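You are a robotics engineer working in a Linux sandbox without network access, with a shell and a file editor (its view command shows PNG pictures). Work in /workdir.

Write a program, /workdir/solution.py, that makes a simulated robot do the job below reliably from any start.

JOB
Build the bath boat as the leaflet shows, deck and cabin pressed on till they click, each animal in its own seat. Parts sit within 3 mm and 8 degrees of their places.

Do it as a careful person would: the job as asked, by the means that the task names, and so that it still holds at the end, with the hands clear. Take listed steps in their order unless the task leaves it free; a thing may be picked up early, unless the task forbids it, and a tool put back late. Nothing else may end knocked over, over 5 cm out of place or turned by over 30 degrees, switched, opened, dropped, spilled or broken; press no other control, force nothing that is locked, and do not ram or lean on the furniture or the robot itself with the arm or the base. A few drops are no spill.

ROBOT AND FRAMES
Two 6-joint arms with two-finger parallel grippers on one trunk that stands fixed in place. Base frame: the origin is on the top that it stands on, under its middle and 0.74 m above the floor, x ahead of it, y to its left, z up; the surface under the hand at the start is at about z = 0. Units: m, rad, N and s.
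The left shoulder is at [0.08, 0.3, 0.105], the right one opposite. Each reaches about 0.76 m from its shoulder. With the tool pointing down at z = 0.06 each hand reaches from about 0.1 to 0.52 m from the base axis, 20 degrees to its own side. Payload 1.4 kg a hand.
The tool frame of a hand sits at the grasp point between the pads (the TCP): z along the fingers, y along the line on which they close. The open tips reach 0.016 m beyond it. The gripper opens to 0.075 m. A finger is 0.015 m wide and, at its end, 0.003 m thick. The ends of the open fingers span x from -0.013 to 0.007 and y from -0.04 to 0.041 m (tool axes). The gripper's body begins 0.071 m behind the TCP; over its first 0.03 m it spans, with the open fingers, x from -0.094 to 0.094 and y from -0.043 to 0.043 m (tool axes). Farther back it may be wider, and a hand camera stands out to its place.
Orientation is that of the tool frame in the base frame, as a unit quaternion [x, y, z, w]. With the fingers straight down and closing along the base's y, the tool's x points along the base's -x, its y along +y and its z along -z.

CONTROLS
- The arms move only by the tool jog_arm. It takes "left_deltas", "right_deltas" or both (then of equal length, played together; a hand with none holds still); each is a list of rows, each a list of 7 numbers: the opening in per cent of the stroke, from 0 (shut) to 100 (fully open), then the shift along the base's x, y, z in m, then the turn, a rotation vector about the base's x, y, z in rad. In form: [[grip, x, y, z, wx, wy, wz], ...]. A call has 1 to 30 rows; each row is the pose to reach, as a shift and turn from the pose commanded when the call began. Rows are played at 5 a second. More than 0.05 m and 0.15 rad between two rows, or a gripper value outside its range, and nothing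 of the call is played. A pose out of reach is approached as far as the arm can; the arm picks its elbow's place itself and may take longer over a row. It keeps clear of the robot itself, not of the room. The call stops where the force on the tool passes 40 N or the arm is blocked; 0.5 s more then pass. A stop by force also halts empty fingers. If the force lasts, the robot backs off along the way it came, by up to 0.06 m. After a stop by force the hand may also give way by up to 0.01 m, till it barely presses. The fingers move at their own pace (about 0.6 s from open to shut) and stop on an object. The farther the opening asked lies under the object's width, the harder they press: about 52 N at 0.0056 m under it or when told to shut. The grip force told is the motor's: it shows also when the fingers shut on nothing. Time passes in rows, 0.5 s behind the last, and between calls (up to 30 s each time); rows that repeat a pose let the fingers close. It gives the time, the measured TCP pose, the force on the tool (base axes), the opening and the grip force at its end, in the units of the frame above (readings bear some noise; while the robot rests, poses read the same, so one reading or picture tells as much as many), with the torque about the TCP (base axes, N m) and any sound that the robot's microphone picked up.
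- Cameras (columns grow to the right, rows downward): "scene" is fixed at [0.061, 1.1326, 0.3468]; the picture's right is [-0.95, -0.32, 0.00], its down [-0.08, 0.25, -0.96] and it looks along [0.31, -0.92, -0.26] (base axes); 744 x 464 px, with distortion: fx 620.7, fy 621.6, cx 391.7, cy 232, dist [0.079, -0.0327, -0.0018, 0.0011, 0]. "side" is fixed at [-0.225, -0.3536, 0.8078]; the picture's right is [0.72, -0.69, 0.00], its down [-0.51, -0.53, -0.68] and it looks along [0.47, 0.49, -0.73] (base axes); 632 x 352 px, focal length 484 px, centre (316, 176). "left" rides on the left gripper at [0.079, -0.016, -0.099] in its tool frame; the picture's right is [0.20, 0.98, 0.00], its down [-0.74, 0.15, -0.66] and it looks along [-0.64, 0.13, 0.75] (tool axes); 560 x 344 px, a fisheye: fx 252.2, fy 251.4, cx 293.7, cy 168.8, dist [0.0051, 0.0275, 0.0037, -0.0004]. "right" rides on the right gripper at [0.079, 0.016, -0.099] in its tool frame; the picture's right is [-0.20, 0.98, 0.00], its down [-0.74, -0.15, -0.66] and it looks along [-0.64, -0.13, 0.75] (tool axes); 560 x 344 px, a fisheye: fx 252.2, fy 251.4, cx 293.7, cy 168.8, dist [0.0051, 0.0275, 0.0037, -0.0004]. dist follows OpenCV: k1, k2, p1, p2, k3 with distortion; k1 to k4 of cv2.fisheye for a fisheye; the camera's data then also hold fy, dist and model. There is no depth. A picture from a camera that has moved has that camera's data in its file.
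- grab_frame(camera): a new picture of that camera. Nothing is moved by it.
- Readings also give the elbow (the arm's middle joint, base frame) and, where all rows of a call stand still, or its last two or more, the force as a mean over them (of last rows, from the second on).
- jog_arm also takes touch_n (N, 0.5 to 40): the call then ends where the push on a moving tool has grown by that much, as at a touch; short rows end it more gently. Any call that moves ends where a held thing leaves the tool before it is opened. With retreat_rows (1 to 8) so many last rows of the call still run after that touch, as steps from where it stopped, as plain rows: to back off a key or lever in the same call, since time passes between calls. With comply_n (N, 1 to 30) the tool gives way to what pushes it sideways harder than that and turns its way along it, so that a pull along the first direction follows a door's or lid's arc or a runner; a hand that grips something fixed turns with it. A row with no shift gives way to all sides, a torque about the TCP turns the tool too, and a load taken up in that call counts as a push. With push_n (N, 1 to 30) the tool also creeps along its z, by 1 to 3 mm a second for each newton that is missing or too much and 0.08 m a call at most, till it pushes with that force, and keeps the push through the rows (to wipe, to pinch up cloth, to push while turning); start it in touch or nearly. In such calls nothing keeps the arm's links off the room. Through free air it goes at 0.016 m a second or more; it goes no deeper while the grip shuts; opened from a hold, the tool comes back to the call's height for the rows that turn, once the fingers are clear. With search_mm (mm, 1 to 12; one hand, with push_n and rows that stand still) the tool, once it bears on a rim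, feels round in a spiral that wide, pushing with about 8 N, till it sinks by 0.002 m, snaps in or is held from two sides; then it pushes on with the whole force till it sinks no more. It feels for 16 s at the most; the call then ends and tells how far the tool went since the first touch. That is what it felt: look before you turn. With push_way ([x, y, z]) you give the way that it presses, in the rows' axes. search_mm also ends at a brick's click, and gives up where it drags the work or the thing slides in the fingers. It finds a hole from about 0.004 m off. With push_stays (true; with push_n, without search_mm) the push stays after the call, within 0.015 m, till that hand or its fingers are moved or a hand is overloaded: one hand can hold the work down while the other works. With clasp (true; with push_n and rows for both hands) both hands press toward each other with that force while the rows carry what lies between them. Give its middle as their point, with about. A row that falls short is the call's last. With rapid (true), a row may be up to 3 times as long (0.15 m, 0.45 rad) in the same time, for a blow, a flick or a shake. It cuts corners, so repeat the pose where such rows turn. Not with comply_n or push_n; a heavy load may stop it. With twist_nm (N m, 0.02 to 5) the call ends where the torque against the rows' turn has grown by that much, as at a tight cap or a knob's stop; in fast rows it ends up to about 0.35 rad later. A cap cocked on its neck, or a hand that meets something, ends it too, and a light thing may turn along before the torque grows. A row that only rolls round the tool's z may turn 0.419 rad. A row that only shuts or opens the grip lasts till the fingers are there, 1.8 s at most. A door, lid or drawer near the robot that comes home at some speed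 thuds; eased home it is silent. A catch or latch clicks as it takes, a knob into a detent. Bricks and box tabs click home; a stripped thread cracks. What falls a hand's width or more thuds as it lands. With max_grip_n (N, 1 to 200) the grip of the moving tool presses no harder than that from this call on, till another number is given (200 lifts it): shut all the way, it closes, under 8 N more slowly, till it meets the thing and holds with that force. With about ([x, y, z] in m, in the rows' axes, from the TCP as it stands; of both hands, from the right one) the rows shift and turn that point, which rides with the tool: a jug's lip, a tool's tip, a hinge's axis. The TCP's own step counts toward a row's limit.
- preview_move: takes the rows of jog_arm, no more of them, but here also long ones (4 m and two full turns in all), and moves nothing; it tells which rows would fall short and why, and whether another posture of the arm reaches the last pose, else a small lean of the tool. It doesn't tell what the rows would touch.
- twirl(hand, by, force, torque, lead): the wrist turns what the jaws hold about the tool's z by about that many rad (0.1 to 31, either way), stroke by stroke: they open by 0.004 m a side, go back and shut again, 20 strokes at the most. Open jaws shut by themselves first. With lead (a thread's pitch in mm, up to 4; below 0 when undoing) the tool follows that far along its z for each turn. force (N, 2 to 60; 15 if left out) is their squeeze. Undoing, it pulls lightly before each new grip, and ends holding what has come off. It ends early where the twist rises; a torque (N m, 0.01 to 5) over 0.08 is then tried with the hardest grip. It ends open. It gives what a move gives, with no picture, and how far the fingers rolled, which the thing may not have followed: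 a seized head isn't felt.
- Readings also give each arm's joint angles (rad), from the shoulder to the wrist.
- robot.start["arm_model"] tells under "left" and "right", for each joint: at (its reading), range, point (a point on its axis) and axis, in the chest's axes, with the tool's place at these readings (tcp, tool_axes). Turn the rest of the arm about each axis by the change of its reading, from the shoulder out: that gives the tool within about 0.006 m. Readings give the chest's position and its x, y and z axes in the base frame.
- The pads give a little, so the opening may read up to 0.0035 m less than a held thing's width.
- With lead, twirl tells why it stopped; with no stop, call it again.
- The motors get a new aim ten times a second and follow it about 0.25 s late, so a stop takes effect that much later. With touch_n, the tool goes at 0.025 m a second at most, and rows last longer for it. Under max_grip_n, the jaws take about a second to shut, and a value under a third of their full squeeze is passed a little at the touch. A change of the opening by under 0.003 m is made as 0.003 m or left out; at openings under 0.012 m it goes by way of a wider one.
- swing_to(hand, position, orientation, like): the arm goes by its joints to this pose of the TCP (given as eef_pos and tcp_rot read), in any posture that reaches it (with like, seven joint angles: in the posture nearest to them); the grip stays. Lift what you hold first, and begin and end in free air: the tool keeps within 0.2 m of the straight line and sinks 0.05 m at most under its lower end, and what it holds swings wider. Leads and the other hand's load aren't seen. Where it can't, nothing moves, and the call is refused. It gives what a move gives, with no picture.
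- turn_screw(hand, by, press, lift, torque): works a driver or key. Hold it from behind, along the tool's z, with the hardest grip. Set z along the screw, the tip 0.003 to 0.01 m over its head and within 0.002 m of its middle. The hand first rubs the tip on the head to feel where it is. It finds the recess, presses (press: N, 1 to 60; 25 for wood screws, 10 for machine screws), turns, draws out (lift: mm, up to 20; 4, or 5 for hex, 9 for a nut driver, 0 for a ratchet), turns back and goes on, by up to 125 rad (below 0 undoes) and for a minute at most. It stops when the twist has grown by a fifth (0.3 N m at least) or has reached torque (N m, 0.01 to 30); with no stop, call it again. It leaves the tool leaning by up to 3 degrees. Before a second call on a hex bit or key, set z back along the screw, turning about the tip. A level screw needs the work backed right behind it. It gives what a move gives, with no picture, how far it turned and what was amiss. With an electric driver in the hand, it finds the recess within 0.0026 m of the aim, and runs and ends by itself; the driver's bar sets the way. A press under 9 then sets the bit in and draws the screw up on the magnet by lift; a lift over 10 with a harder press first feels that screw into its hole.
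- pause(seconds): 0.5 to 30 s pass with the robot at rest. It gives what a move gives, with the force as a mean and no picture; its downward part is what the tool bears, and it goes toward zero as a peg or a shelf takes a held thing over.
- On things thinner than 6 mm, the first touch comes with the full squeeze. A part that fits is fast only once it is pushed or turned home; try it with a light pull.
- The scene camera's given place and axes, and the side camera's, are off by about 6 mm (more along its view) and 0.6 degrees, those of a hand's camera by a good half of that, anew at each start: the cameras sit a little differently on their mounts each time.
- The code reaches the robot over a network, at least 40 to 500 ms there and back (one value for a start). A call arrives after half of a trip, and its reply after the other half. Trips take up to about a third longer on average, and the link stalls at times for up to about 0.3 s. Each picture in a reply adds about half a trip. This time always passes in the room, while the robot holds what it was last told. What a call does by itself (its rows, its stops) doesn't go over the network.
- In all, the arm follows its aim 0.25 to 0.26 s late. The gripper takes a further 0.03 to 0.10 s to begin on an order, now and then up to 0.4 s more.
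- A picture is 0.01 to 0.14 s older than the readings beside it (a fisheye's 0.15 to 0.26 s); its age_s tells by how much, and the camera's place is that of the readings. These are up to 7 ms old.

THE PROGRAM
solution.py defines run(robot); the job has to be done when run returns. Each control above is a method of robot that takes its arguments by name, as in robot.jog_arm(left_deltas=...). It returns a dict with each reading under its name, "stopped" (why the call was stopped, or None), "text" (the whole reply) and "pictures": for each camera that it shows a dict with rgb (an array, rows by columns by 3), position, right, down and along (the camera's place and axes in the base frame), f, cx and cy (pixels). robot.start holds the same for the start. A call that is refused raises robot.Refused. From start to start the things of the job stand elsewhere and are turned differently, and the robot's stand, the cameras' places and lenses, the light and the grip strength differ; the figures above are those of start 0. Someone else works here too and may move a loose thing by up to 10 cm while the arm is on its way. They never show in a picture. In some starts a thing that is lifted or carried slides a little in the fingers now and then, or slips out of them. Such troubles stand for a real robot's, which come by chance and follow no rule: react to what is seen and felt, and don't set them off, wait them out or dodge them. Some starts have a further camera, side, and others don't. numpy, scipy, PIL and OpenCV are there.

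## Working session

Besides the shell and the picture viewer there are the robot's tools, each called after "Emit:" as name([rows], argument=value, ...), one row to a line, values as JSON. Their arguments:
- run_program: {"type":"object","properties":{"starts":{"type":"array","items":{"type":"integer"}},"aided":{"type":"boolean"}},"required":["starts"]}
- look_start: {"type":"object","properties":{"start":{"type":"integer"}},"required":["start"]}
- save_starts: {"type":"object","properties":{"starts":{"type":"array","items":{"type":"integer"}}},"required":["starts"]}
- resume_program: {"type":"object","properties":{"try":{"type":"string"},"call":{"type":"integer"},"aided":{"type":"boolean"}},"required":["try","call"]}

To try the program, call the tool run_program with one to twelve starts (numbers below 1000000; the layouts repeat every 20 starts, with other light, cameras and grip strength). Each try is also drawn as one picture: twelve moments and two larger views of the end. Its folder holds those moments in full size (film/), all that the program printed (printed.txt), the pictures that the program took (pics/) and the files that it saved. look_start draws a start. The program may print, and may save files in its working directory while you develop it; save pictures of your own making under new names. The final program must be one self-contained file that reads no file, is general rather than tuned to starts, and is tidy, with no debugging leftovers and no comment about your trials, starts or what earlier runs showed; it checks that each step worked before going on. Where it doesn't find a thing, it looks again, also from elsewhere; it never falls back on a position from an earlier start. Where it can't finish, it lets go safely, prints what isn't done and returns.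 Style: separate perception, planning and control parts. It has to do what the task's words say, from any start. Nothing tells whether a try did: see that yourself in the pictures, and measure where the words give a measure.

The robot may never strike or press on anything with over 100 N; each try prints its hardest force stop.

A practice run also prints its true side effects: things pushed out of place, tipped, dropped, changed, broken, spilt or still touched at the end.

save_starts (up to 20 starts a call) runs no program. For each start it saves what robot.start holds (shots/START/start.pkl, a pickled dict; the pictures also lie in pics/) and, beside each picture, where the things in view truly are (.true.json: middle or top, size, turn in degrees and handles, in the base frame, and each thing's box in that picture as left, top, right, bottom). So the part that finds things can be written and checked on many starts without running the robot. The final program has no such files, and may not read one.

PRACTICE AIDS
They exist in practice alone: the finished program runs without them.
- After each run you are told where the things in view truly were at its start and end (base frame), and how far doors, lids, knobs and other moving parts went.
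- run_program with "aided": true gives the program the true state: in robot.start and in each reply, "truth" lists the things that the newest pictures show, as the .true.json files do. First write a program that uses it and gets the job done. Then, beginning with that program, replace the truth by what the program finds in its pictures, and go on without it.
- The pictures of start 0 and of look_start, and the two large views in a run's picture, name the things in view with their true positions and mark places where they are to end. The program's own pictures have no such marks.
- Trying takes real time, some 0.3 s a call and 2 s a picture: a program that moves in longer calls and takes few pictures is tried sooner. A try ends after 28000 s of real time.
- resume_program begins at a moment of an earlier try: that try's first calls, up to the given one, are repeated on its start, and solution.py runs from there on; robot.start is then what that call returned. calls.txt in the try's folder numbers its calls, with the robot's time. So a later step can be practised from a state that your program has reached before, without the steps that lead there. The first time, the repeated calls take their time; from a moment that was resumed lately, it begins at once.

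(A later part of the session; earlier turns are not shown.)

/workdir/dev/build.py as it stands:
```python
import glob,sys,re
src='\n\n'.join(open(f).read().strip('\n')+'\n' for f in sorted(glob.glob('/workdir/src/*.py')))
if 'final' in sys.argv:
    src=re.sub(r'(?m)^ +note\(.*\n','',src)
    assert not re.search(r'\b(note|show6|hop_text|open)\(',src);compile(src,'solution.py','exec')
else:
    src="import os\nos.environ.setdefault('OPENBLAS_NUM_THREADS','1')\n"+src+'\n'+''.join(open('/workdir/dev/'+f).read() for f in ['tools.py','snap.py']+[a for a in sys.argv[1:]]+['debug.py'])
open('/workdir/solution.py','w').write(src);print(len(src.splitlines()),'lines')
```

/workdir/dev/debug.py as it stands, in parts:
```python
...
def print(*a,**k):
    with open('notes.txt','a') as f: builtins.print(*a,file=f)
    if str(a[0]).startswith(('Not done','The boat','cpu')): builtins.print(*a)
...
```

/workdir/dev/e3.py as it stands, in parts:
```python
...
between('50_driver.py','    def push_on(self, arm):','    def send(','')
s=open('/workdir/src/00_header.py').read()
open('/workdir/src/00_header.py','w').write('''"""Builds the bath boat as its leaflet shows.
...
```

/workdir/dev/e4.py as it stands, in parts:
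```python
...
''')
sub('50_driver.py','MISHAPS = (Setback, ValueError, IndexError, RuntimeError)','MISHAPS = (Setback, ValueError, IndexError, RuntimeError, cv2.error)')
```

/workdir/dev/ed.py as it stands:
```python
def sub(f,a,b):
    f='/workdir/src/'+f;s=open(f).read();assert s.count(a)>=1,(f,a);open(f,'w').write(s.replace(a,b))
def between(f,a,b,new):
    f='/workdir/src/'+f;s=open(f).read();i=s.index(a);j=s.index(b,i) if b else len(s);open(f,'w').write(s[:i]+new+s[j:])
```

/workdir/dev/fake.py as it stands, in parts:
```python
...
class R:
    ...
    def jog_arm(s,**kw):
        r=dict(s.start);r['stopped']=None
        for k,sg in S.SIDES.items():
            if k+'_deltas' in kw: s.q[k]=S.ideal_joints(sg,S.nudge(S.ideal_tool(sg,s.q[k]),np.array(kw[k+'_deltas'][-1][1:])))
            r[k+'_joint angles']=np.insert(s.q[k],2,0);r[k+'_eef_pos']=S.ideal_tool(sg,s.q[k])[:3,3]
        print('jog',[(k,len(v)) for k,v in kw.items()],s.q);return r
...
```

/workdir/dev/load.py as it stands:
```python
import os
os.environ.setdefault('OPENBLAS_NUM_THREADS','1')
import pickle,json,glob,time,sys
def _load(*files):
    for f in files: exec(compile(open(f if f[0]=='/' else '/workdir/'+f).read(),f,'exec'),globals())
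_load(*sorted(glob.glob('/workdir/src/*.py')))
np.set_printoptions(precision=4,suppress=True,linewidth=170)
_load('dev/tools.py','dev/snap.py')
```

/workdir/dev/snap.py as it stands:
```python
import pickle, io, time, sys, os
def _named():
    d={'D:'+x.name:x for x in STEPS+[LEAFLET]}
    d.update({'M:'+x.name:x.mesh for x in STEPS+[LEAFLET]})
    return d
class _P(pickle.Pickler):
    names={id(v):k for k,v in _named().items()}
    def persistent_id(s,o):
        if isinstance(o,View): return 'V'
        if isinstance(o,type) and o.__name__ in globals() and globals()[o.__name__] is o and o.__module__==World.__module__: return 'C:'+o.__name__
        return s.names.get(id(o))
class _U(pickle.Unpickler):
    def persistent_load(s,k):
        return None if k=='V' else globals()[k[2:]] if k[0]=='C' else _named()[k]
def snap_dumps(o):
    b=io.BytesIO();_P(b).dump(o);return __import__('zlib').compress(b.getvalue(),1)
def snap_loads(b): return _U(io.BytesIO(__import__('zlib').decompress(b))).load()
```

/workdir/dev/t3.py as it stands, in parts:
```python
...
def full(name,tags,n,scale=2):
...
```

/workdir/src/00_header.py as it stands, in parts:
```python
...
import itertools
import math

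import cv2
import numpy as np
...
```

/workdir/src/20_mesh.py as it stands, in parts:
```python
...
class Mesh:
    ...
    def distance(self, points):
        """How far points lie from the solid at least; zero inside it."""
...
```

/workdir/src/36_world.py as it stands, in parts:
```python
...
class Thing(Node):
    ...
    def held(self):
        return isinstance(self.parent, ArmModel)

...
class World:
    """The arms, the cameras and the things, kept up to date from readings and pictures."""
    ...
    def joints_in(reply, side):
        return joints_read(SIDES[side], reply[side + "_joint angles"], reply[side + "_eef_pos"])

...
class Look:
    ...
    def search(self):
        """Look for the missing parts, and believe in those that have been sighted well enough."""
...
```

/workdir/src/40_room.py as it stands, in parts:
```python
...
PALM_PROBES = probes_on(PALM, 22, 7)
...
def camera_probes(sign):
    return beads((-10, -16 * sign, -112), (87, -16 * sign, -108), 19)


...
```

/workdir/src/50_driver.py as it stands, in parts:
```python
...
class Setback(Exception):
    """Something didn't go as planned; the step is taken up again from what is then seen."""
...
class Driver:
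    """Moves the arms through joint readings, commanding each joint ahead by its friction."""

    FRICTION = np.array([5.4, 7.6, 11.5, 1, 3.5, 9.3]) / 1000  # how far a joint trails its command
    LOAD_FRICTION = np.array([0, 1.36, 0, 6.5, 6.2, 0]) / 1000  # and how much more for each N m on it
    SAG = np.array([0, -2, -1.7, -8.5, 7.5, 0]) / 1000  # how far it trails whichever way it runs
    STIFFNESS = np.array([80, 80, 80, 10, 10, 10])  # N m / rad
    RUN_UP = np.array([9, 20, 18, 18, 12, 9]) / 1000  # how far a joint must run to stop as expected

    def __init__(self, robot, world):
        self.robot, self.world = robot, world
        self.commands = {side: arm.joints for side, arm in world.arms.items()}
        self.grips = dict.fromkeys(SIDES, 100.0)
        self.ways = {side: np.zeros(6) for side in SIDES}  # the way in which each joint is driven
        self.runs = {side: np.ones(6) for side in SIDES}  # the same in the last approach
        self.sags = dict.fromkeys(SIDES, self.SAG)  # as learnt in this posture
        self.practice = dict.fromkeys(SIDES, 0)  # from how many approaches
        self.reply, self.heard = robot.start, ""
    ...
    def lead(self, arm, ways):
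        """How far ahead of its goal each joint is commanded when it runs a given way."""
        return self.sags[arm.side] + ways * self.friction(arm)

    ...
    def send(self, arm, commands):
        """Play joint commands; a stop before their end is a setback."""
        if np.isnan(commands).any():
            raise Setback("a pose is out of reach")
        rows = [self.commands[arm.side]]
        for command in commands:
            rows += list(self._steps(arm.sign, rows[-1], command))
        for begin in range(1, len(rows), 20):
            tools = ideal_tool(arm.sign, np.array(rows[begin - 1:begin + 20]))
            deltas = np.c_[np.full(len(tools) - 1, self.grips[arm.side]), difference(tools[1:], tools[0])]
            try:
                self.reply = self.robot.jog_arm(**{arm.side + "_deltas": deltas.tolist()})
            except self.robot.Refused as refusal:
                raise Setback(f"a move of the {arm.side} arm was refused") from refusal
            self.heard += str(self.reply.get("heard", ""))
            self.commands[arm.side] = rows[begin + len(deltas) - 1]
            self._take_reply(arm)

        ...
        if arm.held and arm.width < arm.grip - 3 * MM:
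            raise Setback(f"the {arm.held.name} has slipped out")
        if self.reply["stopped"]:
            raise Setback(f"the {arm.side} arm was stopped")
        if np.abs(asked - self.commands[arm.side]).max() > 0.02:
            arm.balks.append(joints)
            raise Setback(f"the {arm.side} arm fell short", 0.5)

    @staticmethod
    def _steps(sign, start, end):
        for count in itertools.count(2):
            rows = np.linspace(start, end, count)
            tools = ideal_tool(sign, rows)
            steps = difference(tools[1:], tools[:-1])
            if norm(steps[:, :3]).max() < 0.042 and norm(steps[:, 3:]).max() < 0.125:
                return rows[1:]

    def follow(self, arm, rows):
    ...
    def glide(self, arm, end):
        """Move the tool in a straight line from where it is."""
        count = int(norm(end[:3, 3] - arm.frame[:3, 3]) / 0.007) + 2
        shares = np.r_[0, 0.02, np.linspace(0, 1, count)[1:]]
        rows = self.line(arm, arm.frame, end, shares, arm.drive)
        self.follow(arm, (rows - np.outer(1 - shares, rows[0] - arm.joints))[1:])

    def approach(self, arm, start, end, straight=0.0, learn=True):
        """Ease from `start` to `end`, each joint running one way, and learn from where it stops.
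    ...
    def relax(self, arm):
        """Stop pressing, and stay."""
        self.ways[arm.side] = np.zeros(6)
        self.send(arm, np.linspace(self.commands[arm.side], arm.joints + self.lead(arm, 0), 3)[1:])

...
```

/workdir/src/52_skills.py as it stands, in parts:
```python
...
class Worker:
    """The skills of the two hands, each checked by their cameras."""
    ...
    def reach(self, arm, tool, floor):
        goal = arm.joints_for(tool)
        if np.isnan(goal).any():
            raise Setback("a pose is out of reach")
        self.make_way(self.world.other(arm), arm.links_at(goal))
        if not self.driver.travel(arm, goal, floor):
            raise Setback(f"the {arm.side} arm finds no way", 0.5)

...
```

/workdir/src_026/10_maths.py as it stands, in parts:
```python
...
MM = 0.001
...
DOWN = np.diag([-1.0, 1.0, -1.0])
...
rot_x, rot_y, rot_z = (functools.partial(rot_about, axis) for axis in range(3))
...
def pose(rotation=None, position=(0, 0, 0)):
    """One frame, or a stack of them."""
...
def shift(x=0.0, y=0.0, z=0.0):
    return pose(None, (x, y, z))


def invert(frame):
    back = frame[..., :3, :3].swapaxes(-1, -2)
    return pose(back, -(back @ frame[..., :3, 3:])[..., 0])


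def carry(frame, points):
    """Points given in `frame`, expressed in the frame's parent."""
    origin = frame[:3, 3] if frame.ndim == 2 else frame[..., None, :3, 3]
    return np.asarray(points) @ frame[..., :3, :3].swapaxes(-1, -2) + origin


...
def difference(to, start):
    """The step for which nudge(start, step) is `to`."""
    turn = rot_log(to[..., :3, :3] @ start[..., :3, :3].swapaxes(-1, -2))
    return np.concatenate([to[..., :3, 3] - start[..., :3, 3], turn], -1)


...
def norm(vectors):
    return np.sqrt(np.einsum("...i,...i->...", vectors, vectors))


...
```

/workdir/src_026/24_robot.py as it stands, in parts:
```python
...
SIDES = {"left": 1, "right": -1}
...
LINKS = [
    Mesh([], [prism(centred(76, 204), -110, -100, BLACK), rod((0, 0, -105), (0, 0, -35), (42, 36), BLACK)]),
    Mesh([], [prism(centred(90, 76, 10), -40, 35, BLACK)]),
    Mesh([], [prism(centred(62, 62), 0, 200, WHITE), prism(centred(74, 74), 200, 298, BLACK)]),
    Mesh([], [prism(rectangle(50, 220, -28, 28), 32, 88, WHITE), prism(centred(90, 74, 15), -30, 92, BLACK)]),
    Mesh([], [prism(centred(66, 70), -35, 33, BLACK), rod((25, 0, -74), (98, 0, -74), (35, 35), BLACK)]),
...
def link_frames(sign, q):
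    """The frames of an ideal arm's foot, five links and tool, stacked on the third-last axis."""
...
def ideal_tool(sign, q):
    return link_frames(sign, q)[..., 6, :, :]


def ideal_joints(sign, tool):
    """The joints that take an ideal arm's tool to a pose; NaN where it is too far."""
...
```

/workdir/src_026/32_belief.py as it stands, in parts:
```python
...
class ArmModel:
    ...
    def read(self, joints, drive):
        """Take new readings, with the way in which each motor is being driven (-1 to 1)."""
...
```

```bash
cd /workdir/dev; cat > t93.py <<'E'
from load import *
rows=[]
for f in sorted(glob.glob('/workdir/runs/0[12][0-9]_*/log.pkl')+glob.glob('/workdir/runs/030_*/log.pkl')):
    log=pickle.load(open(f,'rb'))
    for n,name,kw,r in log:
        if name!='jog_arm': continue
        s='left' if 'left_deltas' in kw else 'right';sg=SIDES[s]
        q=World.joints_in(r,s);links=link_frames(sg,q)
        if norm(links[6,:2,3]-links[1,:2,3])>0.22: continue
        g=[]
        for pr in (camera_probes(sg),PALM_PROBES):
            hand=carry(links[6],pr[:,:3])
            for k in (1,2):
                g.append((LINKS[k].distance(carry(invert(links[k]),hand))-pr[:,3]).min()*1000)
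        if min(g)<30: rows.append((f.split('/')[-2],n,s[0],np.round(g),np.round(r[s+'_wrist_force']),q.round(2),round(r[s+'_eef_pos'][2],3),'STOP' if r['stopped'] else 'reach' if 'out of reach' in r['text'] else ''))
pickle.dump(rows,open('/tmp/own.pkl','wb'));print(len(rows))
for r in rows:
    if r[3].min()<21 or norm(r[4])>12: print(*r)
E
python3 t93.py | cut -c1-170 | awk 'NR<130'
```

```text
684
013_start18 136 l [64. -1. 46. 58.] [0. 1. 1.] [-1.8  -0.63  2.2   1.5   1.02 -0.46] 0.15 reach
013_start18 140 l [62. -3. 44. 56.] [1. 1. 2.] [-1.81 -0.63  2.21  1.52  0.99 -0.51] 0.15 reach
013_start18 142 l [62. -3. 44. 55.] [1. 2. 2.] [-1.81 -0.64  2.21  1.53  0.99 -0.51] 0.15 reach
013_start18 143 l [42.  6. 63. 79.] [-1. -1.  1.] [-1.52 -0.59  2.26  1.24  1.03 -0.25] 0.133 
013_start18 145 l [50. -0. 47. 64.] [ 2. -0. -0.] [-1.59 -0.67  2.26  1.35  1.02 -0.27] 0.141 reach
013_start18 146 l [50.  1. 41. 55.] [-1. -0.  1.] [-1.37 -0.77  2.29  1.31  1.02 -0.1 ] 0.145 
013_start18 157 l [51. -3. 40. 56.] [ 1. -0. -2.] [-1.56 -0.71  2.28  1.36  1.02 -0.22] 0.141 reach
013_start18 159 l [51. -4. 39. 56.] [ 2. -1. -2.] [-1.56 -0.71  2.28  1.37  1.01 -0.24] 0.141 reach
013_start18 164 l [52. -4. 40. 57.] [ 0. -1. -2.] [-1.56 -0.71  2.27  1.37  1.01 -0.24] 0.142 reach
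013_start18 166 l [52. -3. 40. 57.] [ 2. -0. -1.] [-1.56 -0.71  2.27  1.37  1.01 -0.24] 0.142 reach
013_start18 169 l [46. 62. -3. -5.] [1. 0. 1.] [ 0.7  -0.89  2.39  1.51  2.13  1.71] 0.114 reach
013_start18 170 l [38. 55. -5. -7.] [ 0. -1.  1.] [ 0.65 -0.93  2.4   1.52  2.14  1.69] 0.113 reach
013_start18 188 l [ 37. -10.  41.  44.] [ 2. -1.  1.] [-0.06 -0.39  2.36  1.28  2.46  0.03] 0.136 reach
013_start18 247 r [15. 12. 73. 89.] [-1.  1.  1.] [ 0.96 -0.87  2.33  0.99  1.4  -0.23] 0.148 reach
013_start9 91 r [60. 16. 82. 79.] [1. 0. 1.] [ 0.72  0.2   2.12  1.4   1.66 -0.08] 0.065 
013_start9 93 r [50. 12. 77. 76.] [-1.  1.  1.] [ 0.69  0.2   2.16  1.36  1.66 -0.07] 0.055 
013_start9 95 r [25.  5. 64. 68.] [-2.  0.  2.] [ 0.69  0.19  2.26  1.25  1.66 -0.08] 0.034 
013_start9 97 r [25.  4. 64. 68.] [0. 1. 3.] [ 0.69  0.19  2.26  1.25  1.66 -0.08] 0.034 
013_start9 98 r [42.  7. 68. 68.] [-1.  0. -2.] [ 0.69  0.13  2.21  1.34  1.65 -0.08] 0.057 
013_start9 152 r [-2.  8. 94. 94.] [-1.  2.  0.] [ 1.44 -0.3   2.37  0.97  1.57 -0.01] 0.051 reach
013_start9 153 r [-2.  8. 93. 93.] [-2.  2.  0.] [ 1.44 -0.3   2.37  0.97  1.57 -0.02] 0.05 reach
015_start20 290 l [ 20.  31. 108. 115.] [ 2. -2.  1.] [ 0.46 -0.32  2.28  0.96  1.6   0.09] 0.075 
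015_start20 321 l [11. 19. 14. 26.] [1. 1. 2.] [ 0.1  -0.13  2.51  1.05  1.43  0.4 ] 0.015 
015_start20 324 l [12. 20. 15. 27.] [-0.  2.  2.] [ 0.09 -0.13  2.51  1.06  1.43  0.4 ] 0.017 
015_start20 326 l [12. 20. 15. 27.] [-1.  1.  2.] [ 0.09 -0.12  2.51  1.06  1.43  0.4 ] 0.017 
015_start20 327 l [58. 27. 17. 26.] [ 0.  1. -2.] [ 0.1  -0.26  2.28  1.4   1.43  0.4 ] 0.091 
015_start24 469 r [88. 14. 54. 66.] [ 2.  1. -2.] [-1.71 -0.51  2.11  1.46  1.77 -0.14] 0.15 
018_start27 456 l [ 3. 13. 20. 26.] [ 1. -1.  2.] [ 0.52 -0.39  2.55  1.    1.55  0.42] 0.023 
018_start27 458 l [ 3. 12. 20. 26.] [ 0. -1.  2.] [ 0.52 -0.39  2.56  1.    1.55  0.42] 0.022 
018_start27 459 l [ 8. 16. 19. 25.] [ 0. -0. -2.] [ 0.51 -0.45  2.47  1.13  1.55  0.42] 0.051 
018_start29 35 r [61. 16. 83. 80.] [ 3.  2. -1.] [ 0.7   0.18  2.12  1.4   1.66 -0.08] 0.067 
018_start29 36 r [60. 16. 82. 79.] [3. 2. 0.] [ 0.7   0.18  2.12  1.4   1.66 -0.09] 0.066 
018_start29 38 r [50. 13. 76. 75.] [0. 1. 1.] [ 0.7   0.2   2.16  1.36  1.66 -0.09] 0.056 
018_start29 40 r [25.  5. 65. 70.] [-1. -0.  1.] [ 0.71  0.21  2.26  1.25  1.66 -0.08] 0.032 
018_start29 42 r [25.  5. 65. 70.] [-1.  0.  3.] [ 0.71  0.21  2.26  1.25  1.66 -0.08] 0.032 
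018_start29 43 r [70. 10. 68. 67.] [ 1. -0. -3.] [ 0.7   0.08  2.13  1.47  1.66 -0.08] 0.088 
018_start31 123 r [65. 67. 18. 20.] [ 2. -0.  1.] [-0.14 -0.19  2.37  1.23  1.35  0.74] 0.06 
018_start31 125 r [64. 67. 16. 19.] [ 0. -1.  1.] [-0.11 -0.15  2.4   1.19  1.33  0.77] 0.05 
018_start31 127 r [53. 57.  3. 15.] [ 0. -1.  1.] [-0.08 -0.14  2.51  1.08  1.34  0.79] 0.024 
018_start31 129 r [52. 56.  4. 15.] [-1. -1.  1.] [-0.1  -0.14  2.51  1.07  1.34  0.77] 0.024 
018_start31 131 r [52. 56.  4. 16.] [ 0. -0.  1.] [-0.1  -0.14  2.51  1.07  1.34  0.77] 0.023 
018_start31 133 r [52. 56.  4. 16.] [ 1. -1.  2.] [-0.1  -0.14  2.52  1.07  1.33  0.78] 0.022 
018_start31 134 r [82. 75. 10. 19.] [ 0. -1. -2.] [-0.09 -0.27  2.28  1.41  1.33  0.78] 0.099 
018_start31 422 r [56. 50. 17. 21.] [-1. -1.  1.] [ 1.73 -0.6   2.28  1.4   1.42 -1.06] 0.11 
018_start31 424 r [43. 43.  6. 17.] [1. 0. 1.] [ 1.75 -0.6   2.33  1.35  1.4  -1.04] 0.099 
018_start31 426 r [26. 33. -4.  8.] [2. 0. 3.] [ 1.79 -0.61  2.41  1.25  1.42 -1.  ] 0.079 reach
018_start31 428 r [26. 33. -4.  8.] [ 0. -0. -0.] [ 1.78 -0.62  2.41  1.25  1.42 -1.  ] 0.08 
018_start31 429 r [55. 49. 17. 22.] [-2. -1. -2.] [ 1.74 -0.62  2.28  1.39  1.42 -1.05] 0.111 
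018_start31 430 r [55. 49. 17. 22.] [-0. -0. -2.] [ 1.74 -0.62  2.28  1.39  1.42 -1.05] 0.112 
018_start31 433 r [60. 56. 13. 24.] [1. 0. 1.] [ 2.05 -0.51  2.29  1.36  1.56 -1.01] 0.103 
018_start31 435 r [39. 45.  3. 14.] [1. 0. 1.] [ 2.07 -0.5   2.38  1.27  1.57 -0.99] 0.079 reach
018_start31 437 r [39. 46.  3. 14.] [-1.  0. -0.] [ 2.06 -0.5   2.38  1.27  1.57 -1.  ] 0.079 
018_start31 451 r [55. 50. 18. 22.] [-0. -0.  2.] [ 1.74 -0.59  2.28  1.4   1.41 -1.06] 0.111 
018_start31 453 r [43. 44.  6. 17.] [1. 0. 2.] [ 1.75 -0.6   2.33  1.35  1.4  -1.05] 0.099 
018_start31 455 r [26. 33. -3.  9.] [0. 0. 1.] [ 1.8  -0.6   2.41  1.26  1.42 -0.99] 0.08 reach
018_start31 457 r [26. 33. -4.  9.] [-1.  1.  1.] [ 1.79 -0.61  2.41  1.26  1.42 -0.99] 0.08 
018_start31 458 r [51. 46. 14. 20.] [-1. -1. -2.] [ 1.74 -0.62  2.3   1.38  1.41 -1.04] 0.108 
018_start31 459 r [52. 47. 14. 20.] [-1. -2. -2.] [ 1.74 -0.61  2.29  1.38  1.41 -1.04] 0.108 
018_start31 473 r [69. 49. 20. 31.] [-1.  1.  2.] [ 2.24 -0.37  2.24  1.38  1.69 -0.81] 0.106 
018_start31 475 r [46. 41. 12. 20.] [-1.  0.  0.] [ 2.24 -0.34  2.34  1.29  1.7  -0.81] 0.078 reach
018_start31 477 r [46. 41. 12. 20.] [ 0. -0.  0.] [ 2.24 -0.34  2.34  1.29  1.7  -0.81] 0.078 
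018_start31 478 r [64. 46. 17. 29.] [ 1.  0. -2.] [ 2.26 -0.36  2.26  1.37  1.7  -0.8 ] 0.1 
018_start31 479 r [64. 46. 17. 29.] [ 2.  1. -1.] [ 2.26 -0.36  2.26  1.37  1.7  -0.8 ] 0.1 
018_start31 480 r [85. 17. 64. 75.] [-0. -0.  0.] [ 1.55 -0.33  2.11  1.46  1.51  0.07] 0.129 
018_start31 493 r [60. 57. 13. 23.] [1. 0. 1.] [ 2.04 -0.5   2.29  1.36  1.56 -1.04] 0.102 
018_start31 495 r [40. 47.  3. 14.] [1. 1. 2.] [ 2.06 -0.5   2.38  1.27  1.57 -1.01] 0.08 reach
018_start31 497 r [40. 47.  3. 14.] [-1. -0. -0.] [ 2.05 -0.5   2.38  1.27  1.57 -1.01] 0.079 
018_start31 511 r [58. 52. 18. 22.] [0. 1. 2.] [ 1.73 -0.6   2.28  1.4   1.43 -1.07] 0.112 
018_start31 513 r [44. 45.  6. 18.] [ 0. -1.  1.] [ 1.75 -0.6   2.32  1.35  1.4  -1.06] 0.1 
018_start31 515 r [27. 35. -4.  8.] [ 0. -0.  1.] [ 1.8  -0.6   2.41  1.26  1.43 -1.01] 0.08 reach
018_start31 517 r [27. 35. -4.  8.] [-2.  0.  0.] [ 1.78 -0.61  2.41  1.26  1.42 -1.01] 0.08 
018_start31 518 r [52. 48. 14. 20.] [-1. -1. -3.] [ 1.74 -0.61  2.29  1.38  1.42 -1.05] 0.108 
020_start40 296 l [61. 19. 46. 52.] [2. 0. 0.] [ 0.21 -0.16  2.21  1.39  1.49  0.25] 0.091 
020_start40 298 l [21.  9. 29. 32.] [2. 1. 0.] [ 0.23 -0.17  2.38  1.23  1.47  0.27] 0.051 
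020_start40 300 l [20.  9. 29. 32.] [3. 0. 2.] [ 0.23 -0.17  2.38  1.22  1.47  0.27] 0.051 
020_start43 393 r [67. 55. 15. 24.] [1. 1. 1.] [ 2.17 -0.35  2.26  1.4   1.69 -0.91] 0.101 
020_start43 394 r [67. 53. 15. 24.] [1. 0. 2.] [ 2.17 -0.35  2.26  1.4   1.7  -0.89] 0.101 
020_start43 396 r [60. 58.  7. 19.] [-1. -0.  2.] [ 2.08 -0.37  2.32  1.35  1.72 -0.99] 0.09 
020_start43 398 r [52. 55.  5. 16.] [-2. -1.  2.] [ 2.07 -0.36  2.36  1.31  1.72 -0.99] 0.08 reach
020_start43 400 r [52. 55.  5. 16.] [-1. -0.  0.] [ 2.07 -0.36  2.36  1.3   1.72 -0.99] 0.079 
020_start43 401 r [53. 55.  6. 17.] [ 1.  0. -2.] [ 2.07 -0.37  2.35  1.31  1.72 -0.99] 0.081 
020_start43 402 r [53. 55.  6. 17.] [ 1.  0. -1.] [ 2.07 -0.37  2.35  1.31  1.72 -0.99] 0.082 
020_start43 404 r [77. 85. 11. 20.] [-0.  1.  2.] [ 1.26 -0.47  2.29  1.39  1.58  1.07] 0.1 
020_start43 406 r [67. 80. -4.  9.] [ 2. -0.  2.] [ 1.31 -0.5   2.36  1.35  1.58  1.14] 0.085 
020_start43 408 r [65. 78. -6.  8.] [ 2. -0.  2.] [ 1.32 -0.48  2.39  1.32  1.57  1.14] 0.077 reach
020_start43 410 r [66. 79. -5.  8.] [2. 1. 1.] [ 1.32 -0.48  2.39  1.32  1.57  1.14] 0.077 
020_start43 414 r [56. 68.  5. 16.] [-2. -0.  1.] [ 1.64 -0.54  2.32  1.42  1.41 -1.43] 0.095 
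020_start43 416 r [48. 63. -4. 12.] [ 1. -0.  2.] [ 1.65 -0.54  2.37  1.36  1.41 -1.42] 0.083 
020_start43 418 r [48. 63. -2. 12.] [1. 0. 1.] [ 1.63 -0.53  2.38  1.34  1.42 -1.43] 0.079 reach
020_start43 420 r [48. 63. -2. 12.] [0. 1. 2.] [ 1.62 -0.54  2.38  1.34  1.41 -1.43] 0.079 
020_start43 423 r [71. 49. 20. 28.] [-1. -2.  2.] [ 2.27 -0.2   2.25  1.41  1.83 -0.76] 0.098 
020_start43 425 r [63. 48. 16. 24.] [-1. -1.  2.] [ 2.25 -0.2   2.29  1.36  1.83 -0.79] 0.088 
020_start43 427 r [55. 46. 15. 21.] [-1. -1.  1.] [ 2.24 -0.19  2.32  1.31  1.83 -0.79] 0.077 reach
020_start43 429 r [55. 46. 15. 21.] [-1. -0. -0.] [ 2.24 -0.19  2.32  1.31  1.83 -0.79] 0.077 
020_start43 433 r [73. 89.  4. 15.] [-1.  0.  1.] [ 1.58 -0.55  2.32  1.41  1.77  1.39] 0.095 
020_start43 435 r [67. 83. -7.  9.] [-1.  0.  1.] [ 1.57 -0.55  2.37  1.36  1.76  1.38] 0.083 
020_start43 437 r [67. 82. -6.  7.] [ 0. -0.  2.] [ 1.57 -0.55  2.39  1.34  1.74  1.38] 0.079 reach
020_start43 439 r [68. 82. -5.  8.] [-0. -1. -0.] [ 1.57 -0.55  2.39  1.34  1.74  1.39] 0.078 
020_start43 446 r [80. 94. -1. 15.] [-1. -0.  1.] [ 1.9  -0.53  2.33  1.45  1.94  1.71] 0.091 
020_start43 448 r [75. 88. -1.  9.] [-1.  2.  2.] [ 1.85 -0.53  2.38  1.39  1.92  1.67] 0.079 
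020_start43 450 r [76. 89. -1. 11.] [-2. -1.  1.] [ 1.83 -0.52  2.38  1.38  1.92  1.65] 0.078 reach
020_start43 452 r [76. 88. -1. 11.] [ 1. -1. -0.] [ 1.84 -0.52  2.38  1.39  1.92  1.66] 0.078 
020_start43 453 r [ 89. 104.  10.  22.] [ 3. -1. -2.] [ 1.9  -0.51  2.28  1.48  1.92  1.73] 0.101 
020_start43 454 r [ 89. 105.  10.  22.] [ 3. -1. -2.] [ 1.9  -0.51  2.28  1.48  1.92  1.73] 0.101 
020_start43 456 r [56. 72.  0. 16.] [-1.  0.  1.] [ 1.33 -0.52  2.33  1.46  1.26 -1.73] 0.089 
020_start43 458 r [43. 59. -1.  9.] [2. 2. 1.] [ 1.4  -0.54  2.39  1.36  1.22 -1.59] 0.077 
020_start43 460 r [51. 66. -2. 12.] [ 0. -0.  1.] [ 1.34 -0.52  2.38  1.39  1.22 -1.73] 0.077 reach
020_start43 462 r [51. 66. -2. 12.] [-0.  1. -1.] [ 1.33 -0.52  2.38  1.39  1.22 -1.73] 0.077 
020_start43 463 r [70. 84. 14. 26.] [-2. -0. -3.] [ 1.25 -0.51  2.26  1.52  1.22 -1.83] 0.106 
020_start43 464 r [70. 84. 14. 26.] [-3. -0. -2.] [ 1.25 -0.51  2.26  1.52  1.22 -1.83] 0.106 
020_start43 466 r [75. 75.  9. 18.] [-1.  1.  0.] [ 1.07 -0.37  2.29  1.4   1.46  0.88] 0.096 
020_start43 468 r [69. 75. -1. 13.] [-0. -0.  2.] [ 1.09 -0.38  2.35  1.35  1.44  0.91] 0.086 
020_start43 470 r [67. 74. -1. 11.] [ 2. -1.  2.] [ 1.11 -0.37  2.37  1.32  1.42  0.93] 0.078 reach
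020_start43 472 r [67. 74. -1. 11.] [-0.  1. -0.] [ 1.11 -0.37  2.37  1.32  1.42  0.93] 0.078 
020_start43 480 r [65. 74.  7. 19.] [1. 2. 1.] [ 1.9  -0.53  2.33  1.4   1.58 -1.41] 0.097 
020_start43 482 r [56. 68. -2. 14.] [-0. -0.  2.] [ 1.9  -0.54  2.37  1.37  1.58 -1.43] 0.087 
020_start43 484 r [50. 65. -4. 11.] [2. 0. 2.] [ 1.91 -0.54  2.4   1.33  1.58 -1.42] 0.078 reach
020_start43 486 r [50. 65. -4. 11.] [0. 1. 0.] [ 1.9  -0.54  2.4   1.32  1.57 -1.42] 0.078 
020_start43 511 r [77. 76.  5. 12.] [-2.  1.  0.] [ 0.82 -0.29  2.32  1.42  1.32  0.85] 0.096 
020_start43 513 r [70. 75. -6.  6.] [ 2. -1.  1.] [ 0.86 -0.31  2.37  1.37  1.3   0.89] 0.086 
020_start43 515 r [65. 72. -7.  0.] [2. 0. 2.] [ 0.87 -0.3   2.41  1.33  1.28  0.9 ] 0.077 reach
020_start43 517 r [65. 72. -7.  0.] [ 0.  1. -1.] [ 0.87 -0.3   2.41  1.33  1.28  0.9 ] 0.077 
020_start43 518 r [97. 84. 25. 20.] [-3.  0. -1.] [ 0.79 -0.29  2.23  1.52  1.29  0.82] 0.122 
020_start43 521 r [98. 84. 26. 20.] [ 0. -1. -0.] [ 0.8  -0.29  2.23  1.52  1.29  0.82] 0.122 
020_start44 431 l [ 17.  27. 104. 108.] [ 1. -1.  2.] [ 1.38 -0.28  2.28  0.99  1.55  0.1 ] 0.066 
020_start44 433 l [ 17.  27. 104. 108.] [0. 1. 5.] [ 1.38 -0.28  2.28  0.99  1.55  0.1 ] 0.066 
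020_start49 470 r [113. 127.  20.  35.] [0. 1. 1.] [ 1.56 -0.47  2.28  1.36  1.6   1.73] 0.099 
020_start49 472 r [ 98. 100.  15.  22.] [-2. -0.  2.] [ 1.57 -0.41  2.53  1.06  1.6   1.75] 0.03 reach
```

```bash
cd /workdir/dev; cat > t94.py <<'E'
from load import *
rows=[]
for f in sorted(glob.glob('/workdir/runs/02[3-9]_*/log.pkl')+glob.glob('/workdir/runs/030_*/log.pkl')):
    log=pickle.load(open(f,'rb'))
    for n,name,kw,r in log:
        if name!='jog_arm': continue
        s='left' if 'left_deltas' in kw else 'right'
        if kw[s+'_deltas'][0][0]>0: rows.append((norm(np.array(r[s+'_wrist_force'])),f.split('/')[-2],n,s[0],np.round(r[s+'_wrist_force']),np.round(r[s+'_eef_pos'],3)))
F=np.array([r[0] for r in rows]);print(len(F),np.percentile(F,[50,90,99,99.5,99.9]).round(1))
for r in sorted(rows,key=lambda r:-r[0])[:36]: print('%.0f'%r[0],*r[1:])
E
python3 t94.py
```

```text
8086 [ 2.4  5.6  8.3  9.  11.4]
34 030_start177 100 r [ 1.  2. 34.] [ 0.098 -0.205  0.068]
25 030_start177 98 r [-0.  3. 24.] [ 0.099 -0.203  0.071]
16 030_start177 138 l [-0.  4. 16.] [0.446 0.122 0.03 ]
16 025_start120 356 l [-1. -8. 13.] [0.214 0.426 0.026]
15 030_start177 129 l [-1.  3. 15.] [0.425 0.11  0.044]
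15 030_start177 140 l [ 3. -0. 15.] [0.444 0.108 0.019]
14 023_start66 17 l [ 4.  0. 14.] [0.391 0.096 0.054]
12 030_start177 104 r [ 0.  0. 12.] [ 0.099 -0.204  0.072]
11 023_start66 15 l [ 5.  2. 10.] [0.394 0.101 0.054]
11 030_start170 200 l [-8.  5.  6.] [ 0.518 -0.075  0.02 ]
11 025_start121 345 r [-10.  -2.  -0.] [ 0.698 -0.124  0.04 ]
10 024_start109 123 r [-10.  -1.  -1.] [ 0.657 -0.169  0.022]
10 027_start156 221 l [-8. -5. -2.] [0.652 0.579 0.05 ]
10 030_start169 186 r [-9. -3. -2.] [ 0.659 -0.167  0.023]
10 025_start129 156 r [-9. -4. -1.] [ 0.663 -0.046  0.029]
10 030_start169 116 r [-8. -5. -0.] [ 0.663 -0.046  0.025]
10 027_start149 102 r [-9. -4. -1.] [ 0.666 -0.046  0.03 ]
10 025_start129 158 r [-9. -4. -0.] [ 0.663 -0.045  0.027]
9 025_start121 343 r [-9. -2. -2.] [ 0.7   -0.123  0.043]
9 025_start123 111 l [-9.  1. -2.] [0.644 0.236 0.042]
9 029_start168 162 l [-9.  1. -0.] [0.735 0.319 0.029]
9 023_start67 226 l [-9. -1.  0.] [0.58  0.372 0.017]
9 025_start129 370 l [-9.  1.  0.] [0.702 0.135 0.039]
9 030_start169 114 r [-8. -4. -1.] [ 0.664 -0.045  0.029]
9 023_start76 248 l [-8. -5. -0.] [0.648 0.599 0.04 ]
9 025_start121 341 r [-9. -2.  1.] [ 0.679 -0.138  0.052]
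9 025_start129 418 l [-4.  8. -1.] [ 0.42  -0.205  0.047]
9 027_start149 296 l [-9.  2. -0.] [0.701 0.137 0.041]
9 025_start125 89 l [ 4. -1.  8.] [0.553 0.372 0.027]
9 024_start108 161 l [-9.  0. -1.] [0.729 0.296 0.038]
9 030_start162 102 l [-9.  1. -1.] [0.652 0.181 0.029]
9 030_start169 188 r [-9. -2. -0.] [ 0.654 -0.168  0.022]
9 027_start156 102 l [-9. -1. -2.] [0.65  0.27  0.042]
9 030_start169 184 r [-9. -2.  0.] [ 0.654 -0.168  0.022]
9 027_start149 298 l [-9.  2.  0.] [0.7   0.137 0.039]
9 023_start66 151 l [-9.  2. -1.] [0.637 0.17  0.02 ]
```

```bash
cd /workdir/dev; python3 - <<'E'
from load import *
log=pickle.load(open('/workdir/runs/030_start177/log.pkl','rb'))
for n,name,kw,r in log:
    if n in (117,118,119,128):
        print(n,np.round(kw['left_deltas'][-1],4),[k for k in r if not k.startswith(('left','right'))]);print([l for l in r['text'].split('\n') if 'reach' in l or 'short' in l])
E
grep -n "overrun\|^At\|== " ../runs/030_start177/notes.txt | sed -n 8,40p | cut -c1-150; grep -c "fell short" ../runs/0[23]*/notes.txt | grep -v ":0"
```

```text
117 [ 0.      0.0082 -0.0068  0.047  -0.069  -0.024   0.0015] ['stopped', 'text', 'time_s', 'chest position', 'chest axes', 'stops so far', 'truth']
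["left hand out of reach, approached as far as the arm can: row 1 (row 1: the arm would meet the robot's body; short by 0.021 m and 0.035 rad)"]
118 [ 0.     -0.0046  0.0033 -0.0139  0.0323  0.0164 -0.001 ] ['stopped', 'text', 'time_s', 'chest position', 'chest axes', 'stops so far', 'truth']
["left hand out of reach, approached as far as the arm can: row 1 (row 1: the arm would meet the robot's body; short by 0.006 m and 0.017 rad)"]
119 [ 0.      0.0036 -0.0028  0.0292 -0.0342 -0.0122 -0.0013] ['stopped', 'text', 'time_s', 'chest position', 'chest axes', 'stops so far', 'truth']
["left hand out of reach, approached as far as the arm can: row 1 (row 1: the arm would meet the robot's body; short by 0.015 m and 0.035 rad)"]
128 [30.6667  0.      0.      0.      0.      0.      0.    ] ['stopped', 'text', 'time_s', 'chest position', 'chest axes', 'stops so far', 'truth']
["left hand out of reach, approached as far as the arm can: row 1 (row 1: the arm can't take that pose from this posture; short by 0.0 m and 0.052 rad)"]
64:    == ballast ballast r w17 tilt0 r0.12 c4.0
66:    overrun [  6. -20. -20.  20. -20.  20.] [ 1.  1.  1. -1.  1.  1.] [-3.0 4.2 7.3 | 1.5 0.3 -0.9]
71:At the ballast: the right arm was stopped.
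73:    == ballast ballast l w17 tilt45 r0.49 c9.1 via(0.47,0.15)
75:    overrun [-4. -5.  6. -7.  6. -3.] [ 1.  1.  1. -1.  1.  1.] [2.8 0.2 0.2 | -0.3 -0.5 0.2]
78:    overrun [-1. -5.  3. -6.  2.  7.] [ 1.  1.  1. -1.  1.  1.] [0.9 -0.5 1.8 | -0.2 -0.1 0.4]
82:At the ballast: the left arm fell short.
84:    == ballast ballast l w17 tilt45 r0.49 c4.8 via(0.45,0.13)
86:    overrun [-20. -13.  20. -20. -20.  15.] [ 1.  1.  1. -1.  1.  1.] [0.6 4.1 -0.2 | -1.7 -0.1 1.0]
88:At the ballast: the left arm fell short.
90:    == ballast ballast l w17 tilt9 r0.42 c0.8
92:    overrun [-20. -20.  20. -20.  -9.  -1.] [ 1.  1.  1. -1.  1.  1.] [3.2 5.9 3.1 | -0.9 -0.9 1.0]
95:    overrun [-16. -20.  20. -20.  -9.  -1.] [ 1.  1.  1. -1.  1.  1.] [2.6 4.3 3.2 | -0.9 -0.9 0.7]
98:    overrun [ 10. -20.  20. -20. -17.   9.] [ 1.  1.  1. -1.  1.  1.] [-2.3 -6.9 3.5 | -1.4 -0.6 -0.2]
102:At the ballast: the left arm was stopped.
104:    == ballast ballast l w43 tilt14 r0.43 c1.4
106:    overrun [-4. -1.  5. -6. -7. -1.] [ 1.  1.  1. -1.  1.  1.] [0.4 0.4 -0.9 | -0.4 0.1 0.2]
110:    overrun [ -4.  -9.  10. -11.  -8.  -4.] [ 1.  1.  1. -1.  1.  1.] [0.8 0.1 1.1 | -0.7 -0.3 -0.0]
121:    overrun [ -2.  -6.  13. -13.  -2.  -3.] [ 1.  1.  1. -1.  1.  1.] [0.2 0.6 -1.5 | -0.4 -0.0 -0.1]
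125:    overrun [-1. -0.  3. -3. -6.  3.] [ 1.  1.  1. -1.  1.  1.] [-0.7 0.0 -0.8 | -0.1 0.3 0.2]
139:    overrun [ 1.  2. -3.  2. -0.  3.] [ 1.  1.  1. -1.  1.  1.] [-0.2 -0.5 0.2 | 0.0 0.0 0.2]
145:    overrun [-3.  3. -5.  5. -1. -1.] [ 1.  1.  1. -1.  1.  1.] [0.9 0.1 0.5 | 0.1 0.1 0.1]
151:    overrun [-3.  2. -3.  2.  0. -4.] [ 1.  1.  1. -1.  1.  1.] [1.2 0.2 0.2 | 0.1 -0.0 -0.0]
157:    overrun [ 1.  2.  1. -1. -0.  1.] [ 1.  1.  1. -1.  1.  1.] [-0.3 0.0 -0.7 | 0.1 0.0 0.0]
170:    overrun [ 1. -0.  1.  2.  8. -5.] [ 1.  1.  1. -1.  1.  1.] [0.9 1.2 -0.0 | 0.3 -0.4 -0.2]
174:    overrun [-1.  1. -1.  0. -0.  1.] [ 1.  1.  1. -1.  1.  1.] [0.2 -0.0 -0.0 | 0.0 0.0 0.1]
184:    overrun [ 1. -1.  2. -1. -2.  2.] [ 1.  1.  1. -1.  1.  1.] [-1.1 0.1 -0.4 | 0.0 0.2 0.0]
194:    overrun [-1. -1.  2. -3. -1.  4.] [ 1.  1.  1. -1.  1.  1.] [0.3 -0.1 0.0 | -0.1 0.0 0.3]
199:    overrun [-1.  3. -4.  6. -3. -3.] [ 1.  1.  1. -1.  1.  1.] [-0.0 0.2 0.1 | 0.2 0.2 -0.1]
209:    overrun [ 2. -2.  0.  1. -2.  0.] [ 1.  1.  1. -1.  1.  1.] [-1.1 -0.2 0.5 | -0.1 0.1 -0.1]
219:    overrun [-2.  3. -3.  6. -6. -3.] [ 1.  1.  1. -1.  1.  1.] [-0.4 0.2 -0.1 | 0.1 0.4 -0.1]
228:    overrun [-2. -2.  3. -2.  0. -5.] [ 1.  1.  1. -1.  1.  1.] [0.7 0.5 -0.1 | -0.1 -0.1 -0.2]
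232:    overrun [ 1.  1. -1. -0.  1.  4.] [ 1.  1.  1. -1.  1.  1.] [-0.0 -0.4 0.2 | -0.0 -0.0 0.2]
../runs/020_start43/notes.txt:13
../runs/020_start49/notes.txt:1
../runs/020_start51/notes.txt:16
../runs/022_start71/notes.txt:1
../runs/024_start108/notes.txt:1
../runs/025_start129/notes.txt:1
../runs/026_start131/notes.txt:1
../runs/026_start143/notes.txt:2
../runs/029_start168/notes.txt:1
../runs/030_start163/notes.txt:1
../runs/030_start169/notes.txt:1
../runs/030_start177/notes.txt:2
```

```bash
cd /workdir/dev; cat > t95.py <<'E'
from load import *
import re,collections
seen=collections.Counter();ex={}
for f in sorted(glob.glob('/workdir/runs/0*/log.pkl')):
    try: log=pickle.load(open(f,'rb'))
    except Exception: continue
    for e in log:
        if len(e)<4 or not isinstance(e[3],dict): continue
        n,name,kw,r=e
        for l in r.get('text','').split('\n'):
            if 'out of reach' in l:
                k=re.sub(r'[\d.]+','#',l).replace('left','S').replace('right','S');k=re.sub(r'(#, )+#','#,#',k);seen[k]+=1;ex.setdefault(k,[]).append((f.split('/')[-2],n,len(list(kw.values())[0]),l[l.index(':'):]))
for k,c in seen.most_common(): print(c,k[50:],'\n     ',ex[k][-1][:3],ex[k][-1][3][:60],'\n     ',ex[k][0][:3],ex[k][0][3][:60])
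E
python3 t95.py
```

```text
Traceback (most recent call last):
  File "/workdir/dev/t95.py", line 8, in <module>
    if len(e)<4 or not isinstance(e[3],dict): continue
                                  ~^^^
KeyError: 3
```

```bash
cd /workdir/dev; sed -i 's/if len(e)<4 or/if not isinstance(e,tuple) or len(e)<4 or/' t95.py; python3 t95.py
```

```text
82 can: row # (row #: the arm would meet the robot's body; short by # m and # rad) 
      ('030_start177', 119, 5) : row 1 (row 1: the arm would meet the robot's body; short b 
      ('013_start18', 145, 20) : row 1 (row 1: the arm would meet the robot's body; short b
42 can: row # (row #: joint # at its end (# is at the shoulder); short by # m and # rad) 
      ('021_start0', 1531, 18) : row 15 (row 15: joint 4 at its end (1 is at the shoulder); 
      ('013_start18', 111, 10) : row 3 (row 3: joint 4 at its end (1 is at the shoulder); s
9 can: row # (row #: the arm would meet the other arm; short by # m and # rad) 
      ('013_start9', 100, 20) : row 1 (row 1: the arm would meet the other arm; short by 0 
      ('013_start18', 99, 15) : row 13 (row 13: the arm would meet the other arm; short by
5 can: row # (row #: joint #,# at its end (# is at the shoulder); short by # m and # rad) 
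      ('013_start18', 172, 20) : row 8 (row 8: joint 4, 6 at its end (1 is at the shoulder) 
      ('013_start18', 117, 18) : row 10 (row 10: joint 4, 6 at its end (1 is at the shoulde
3 can: row # (row #: the arm can't take that pose from this posture; short by # m and # rad) 
      ('030_start177', 128, 1) : row 1 (row 1: the arm can't take that pose from this postu 
      ('013_start18', 102, 16) : row 2 (row 2: the arm can't take that pose from this postu
2 can: row # (row #: the arm is stretched; short by # m and # rad) 
      ('013_start18', 295, 5) : row 1 (row 1: the arm is stretched; short by 0.022 m and 0 
      ('013_start18', 294, 20) : row 8 (row 8: the arm is stretched; short by 0.029 m and 0
```

```bash
cd /workdir/dev; cat ../src/00_header.py; cat > e134.py <<'E'
from ed import *
between('50_driver.py','        for begin in range(1, len(rows), 20):','    @staticmethod\n    def _steps','''        for begin in range(0, len(rows) - 1, 20):
            played = np.array(rows[begin:begin + 21])
            tools = ideal_tool(arm.sign, played)
            deltas = np.c_[np.full(len(tools) - 1, self.grips[arm.side]), difference(tools[1:], tools[0])]
            try:
                self.reply = self.robot.jog_arm(**{arm.side + "_deltas": deltas.tolist()})
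            except self.robot.Refused as refusal:
                raise Setback(f"a move of the {arm.side} arm was refused") from refusal
            self.heard += str(self.reply.get("heard", ""))
            self._keep_track(arm, played, tools)
            self._check(arm, played[-1])

    def _keep_track(self, arm, rows, tools):
        """Work out what the arms are now commanded to, also where a move didn't run to its end."""
        self.commands[arm.side] = rows[-1]
        short = re.search(r"row (\\d+): .*short by ([\\d.]+) m and ([\\d.]+) rad", self.reply["text"])
        if self.reply["stopped"]:
            self.commands = {side: World.joints_in(self.reply, side) for side in SIDES}
        elif short:
            last, joints = int(short[1]), World.joints_in(self.reply, arm.side)
            step = norm(difference(tools[last], tools[last - 1]).reshape(2, 3)) @ (1, 0.2)
            lack = min((float(short[2]) + 0.2 * float(short[3])) / (step + 1e-9), 1)
            self.commands[arm.side] = np.clip(rows[last] + lack * (rows[last - 1] - rows[last]),
                                              joints + self.lead(arm, -1.5), joints + self.lead(arm, 1.5))
        self.world.read(self.reply, self.commands)

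    def _check(self, arm, asked):
        """Make sure that a move has ended as it should."""
        if arm.held and arm.width < arm.grip - 3 * MM:
            raise Setback(f"the {arm.held.name} has slipped out")
        if self.reply["stopped"]:
            raise Setback(f"the {arm.side} arm was stopped")
        if self.grips[arm.side] > 0 and self.reply[arm.side + "_wrist_force"][2] > self.TOUCH:
            arm.balks.append(arm.joints)
            raise Setback(f"the {arm.side} hand has come down on something")
        if np.abs(asked - self.commands[arm.side]).max() > 0.02:
            arm.balks.append(arm.joints)
            raise Setback(f"the {arm.side} arm fell short", 0.5)

''')
sub('50_driver.py','''to stop as expected
''','''to stop as expected
    TOUCH = 13  # N; an upward force on an open hand that friction doesn't account for
''')
sub('00_header.py','import math\n','import math\nimport re\n')
E
PYTHONPATH=. python3 e134.py; grep -n "def read" -A12 ../src/32_belief.py; cat > tshort.py <<'E'
def run(robot):
    k=Worker(robot);w,d=k.world,k.driver
    def at(x,y,z,yaw=0): return pose(rot_z(yaw)@DOWN,(x,y,z))
    for side,sg in (('left',1),('right',-1)):
        arm=w.arms[side]
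        def probe(tag):
            k.reach(arm,at(0.36,0.3*sg,0.14),0.1);print(tag,side);d.approach(arm,at(0.36,0.3*sg,0.14),at(0.36,0.3*sg,0.11),learn=True)
        probe('before')
        k.reach(arm,at(0.27,0.3*sg,0.14),0.1)
        for goal in (at(0.12,0.3*sg,0.14),None,at(0.12,0.3*sg,0.11),None):
            try:
                d.relax(arm) if goal is None else d.send(arm,np.linspace(d.commands[side],ideal_joints(sg,goal),6)[1:])
            except Setback as e: print(e,[l for l in d.reply['text'].split('\n') if 'reach' in l])
        d.glide(arm,shift(0.05,0,0)@arm.frame)
        probe('after')
E
python3 build.py tshort.py
```

```text
"""Builds the bath boat as its leaflet shows.

Models      meshes of the parts and of the robot, the arms' kinematics and the leaflet's steps.
Perception  finds the parts by their paints and fits their edges in each picture. One Kalman filter
            holds the parts' poses together with the errors of the arms and of the cameras.
Planning    chooses where to look, where to build, which hand takes which part how, and by which path.
Control     drives the soft joints, and picks, seats and presses parts, checking each by sight or sound.
The job     goes through the steps in order, and takes up again whatever goes wrong.
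"""

import contextlib
import dataclasses
import functools
import itertools
import math

import cv2
import numpy as np
from scipy import ndimage
from scipy.linalg import block_diag
from scipy.sparse.csgraph import dijkstra
from scipy.spatial import ConvexHull, cKDTree
from scipy.spatial.transform import Rotation

135:    def read(self, joints, drive):
136-        """Take new readings, with the way in which each motor is being driven (-1 to 1)."""
137-        kept = math.exp(-norm(joints - self.joints) / 0.5 - norm(drive - self.drive) / 25)
138-        slop = slice(self.span.stop - 6, self.span.stop)
139-        self.belief.restate(slop, kept * np.eye(len(self.belief.cov))[slop],
140-                            (1 - kept ** 2) * np.diag(self.DOUBT[self.SLOP] ** 2))
141-        self.errors[self.SLOP] *= kept
142-        self.joints, self.drive = joints, drive
143-        self.correct(0)
144-
145-    def links_at(self, joints):
146-        """The true frames of the links and the tool for other readings, or a stack of them."""
147-        return self.placing @ link_frames(self.sign, joints + self.bend)
3528 lines
```

Emit:
run_program(starts=[170], aided=true)

```text
start 170: the program ran to its end; ended at 56 s after 20 calls; force stops 0; side effects: none; picture: runs/031_start170/film.png
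truly, at the start (base frame, m): boat hull middle [0.293, -0.279, 0.02], turned -3.0 degrees; ballast weight middle [0.31, -0.722, 0.008], turned -179.0 degrees; paddle wheel middle [0.359, -0.16, 0.022], turned 138.0 degrees; wheel hood middle [0.499, -0.576, 0.008], turned 101.0 degrees; cabin roof middle [0.245, 0.178, 0.012], turned -173.0 degrees; boat funnel middle [0.224, -0.509, 0.017], turned 41.0 degrees; boat funnel middle [0.352, -0.578, 0.017], turned -11.0 degrees; flag mast middle [0.474, -0.646, 0.034], turned -174.0 degrees; toy lifebuoy middle [0.389, -0.375, 0.005], turned 121.0 degrees; toy lion middle [0.239, -0.64, 0.026], turned -33.0 degrees; toy giraffe middle [0.375, -0.688, 0.035], turned 125.0 degrees; toy fox middle [0.234, -0.461, 0.027], turned -38.0 degrees; boat deck middle [0.369, 0.042, 0.013], turned -9.0 degrees; boat cabin middle [0.395, -0.515, 0.017], turned -100.0 degrees
truly, at the end (base frame, m): boat hull middle [0.293, -0.279, 0.02], turned -3.0 degrees; ballast weight middle [0.31, -0.722, 0.008], turned -179.0 degrees; paddle wheel middle [0.359, -0.16, 0.022], turned 138.0 degrees; wheel hood middle [0.499, -0.576, 0.008], turned 101.0 degrees; cabin roof middle [0.245, 0.178, 0.012], turned -173.0 degrees; boat funnel middle [0.224, -0.509, 0.017], turned 41.0 degrees; boat funnel middle [0.352, -0.578, 0.017], turned -11.0 degrees; flag mast middle [0.474, -0.646, 0.034], turned -174.0 degrees; toy lifebuoy middle [0.389, -0.375, 0.005], turned 121.0 degrees; toy lion middle [0.239, -0.64, 0.026], turned -33.0 degrees; toy giraffe middle [0.375, -0.688, 0.035], turned 125.0 degrees; toy fox middle [0.234, -0.461, 0.027], turned -38.0 degrees; boat deck middle [0.369, 0.042, 0.013], turned -9.0 degrees; boat cabin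 middle [0.395, -0.515, 0.017], turned -100.0 degrees; boat leaflet middle [0.61, -0.278, 0.133], turned -91.0 degrees
cpu 13 calls 20 rss 277
```

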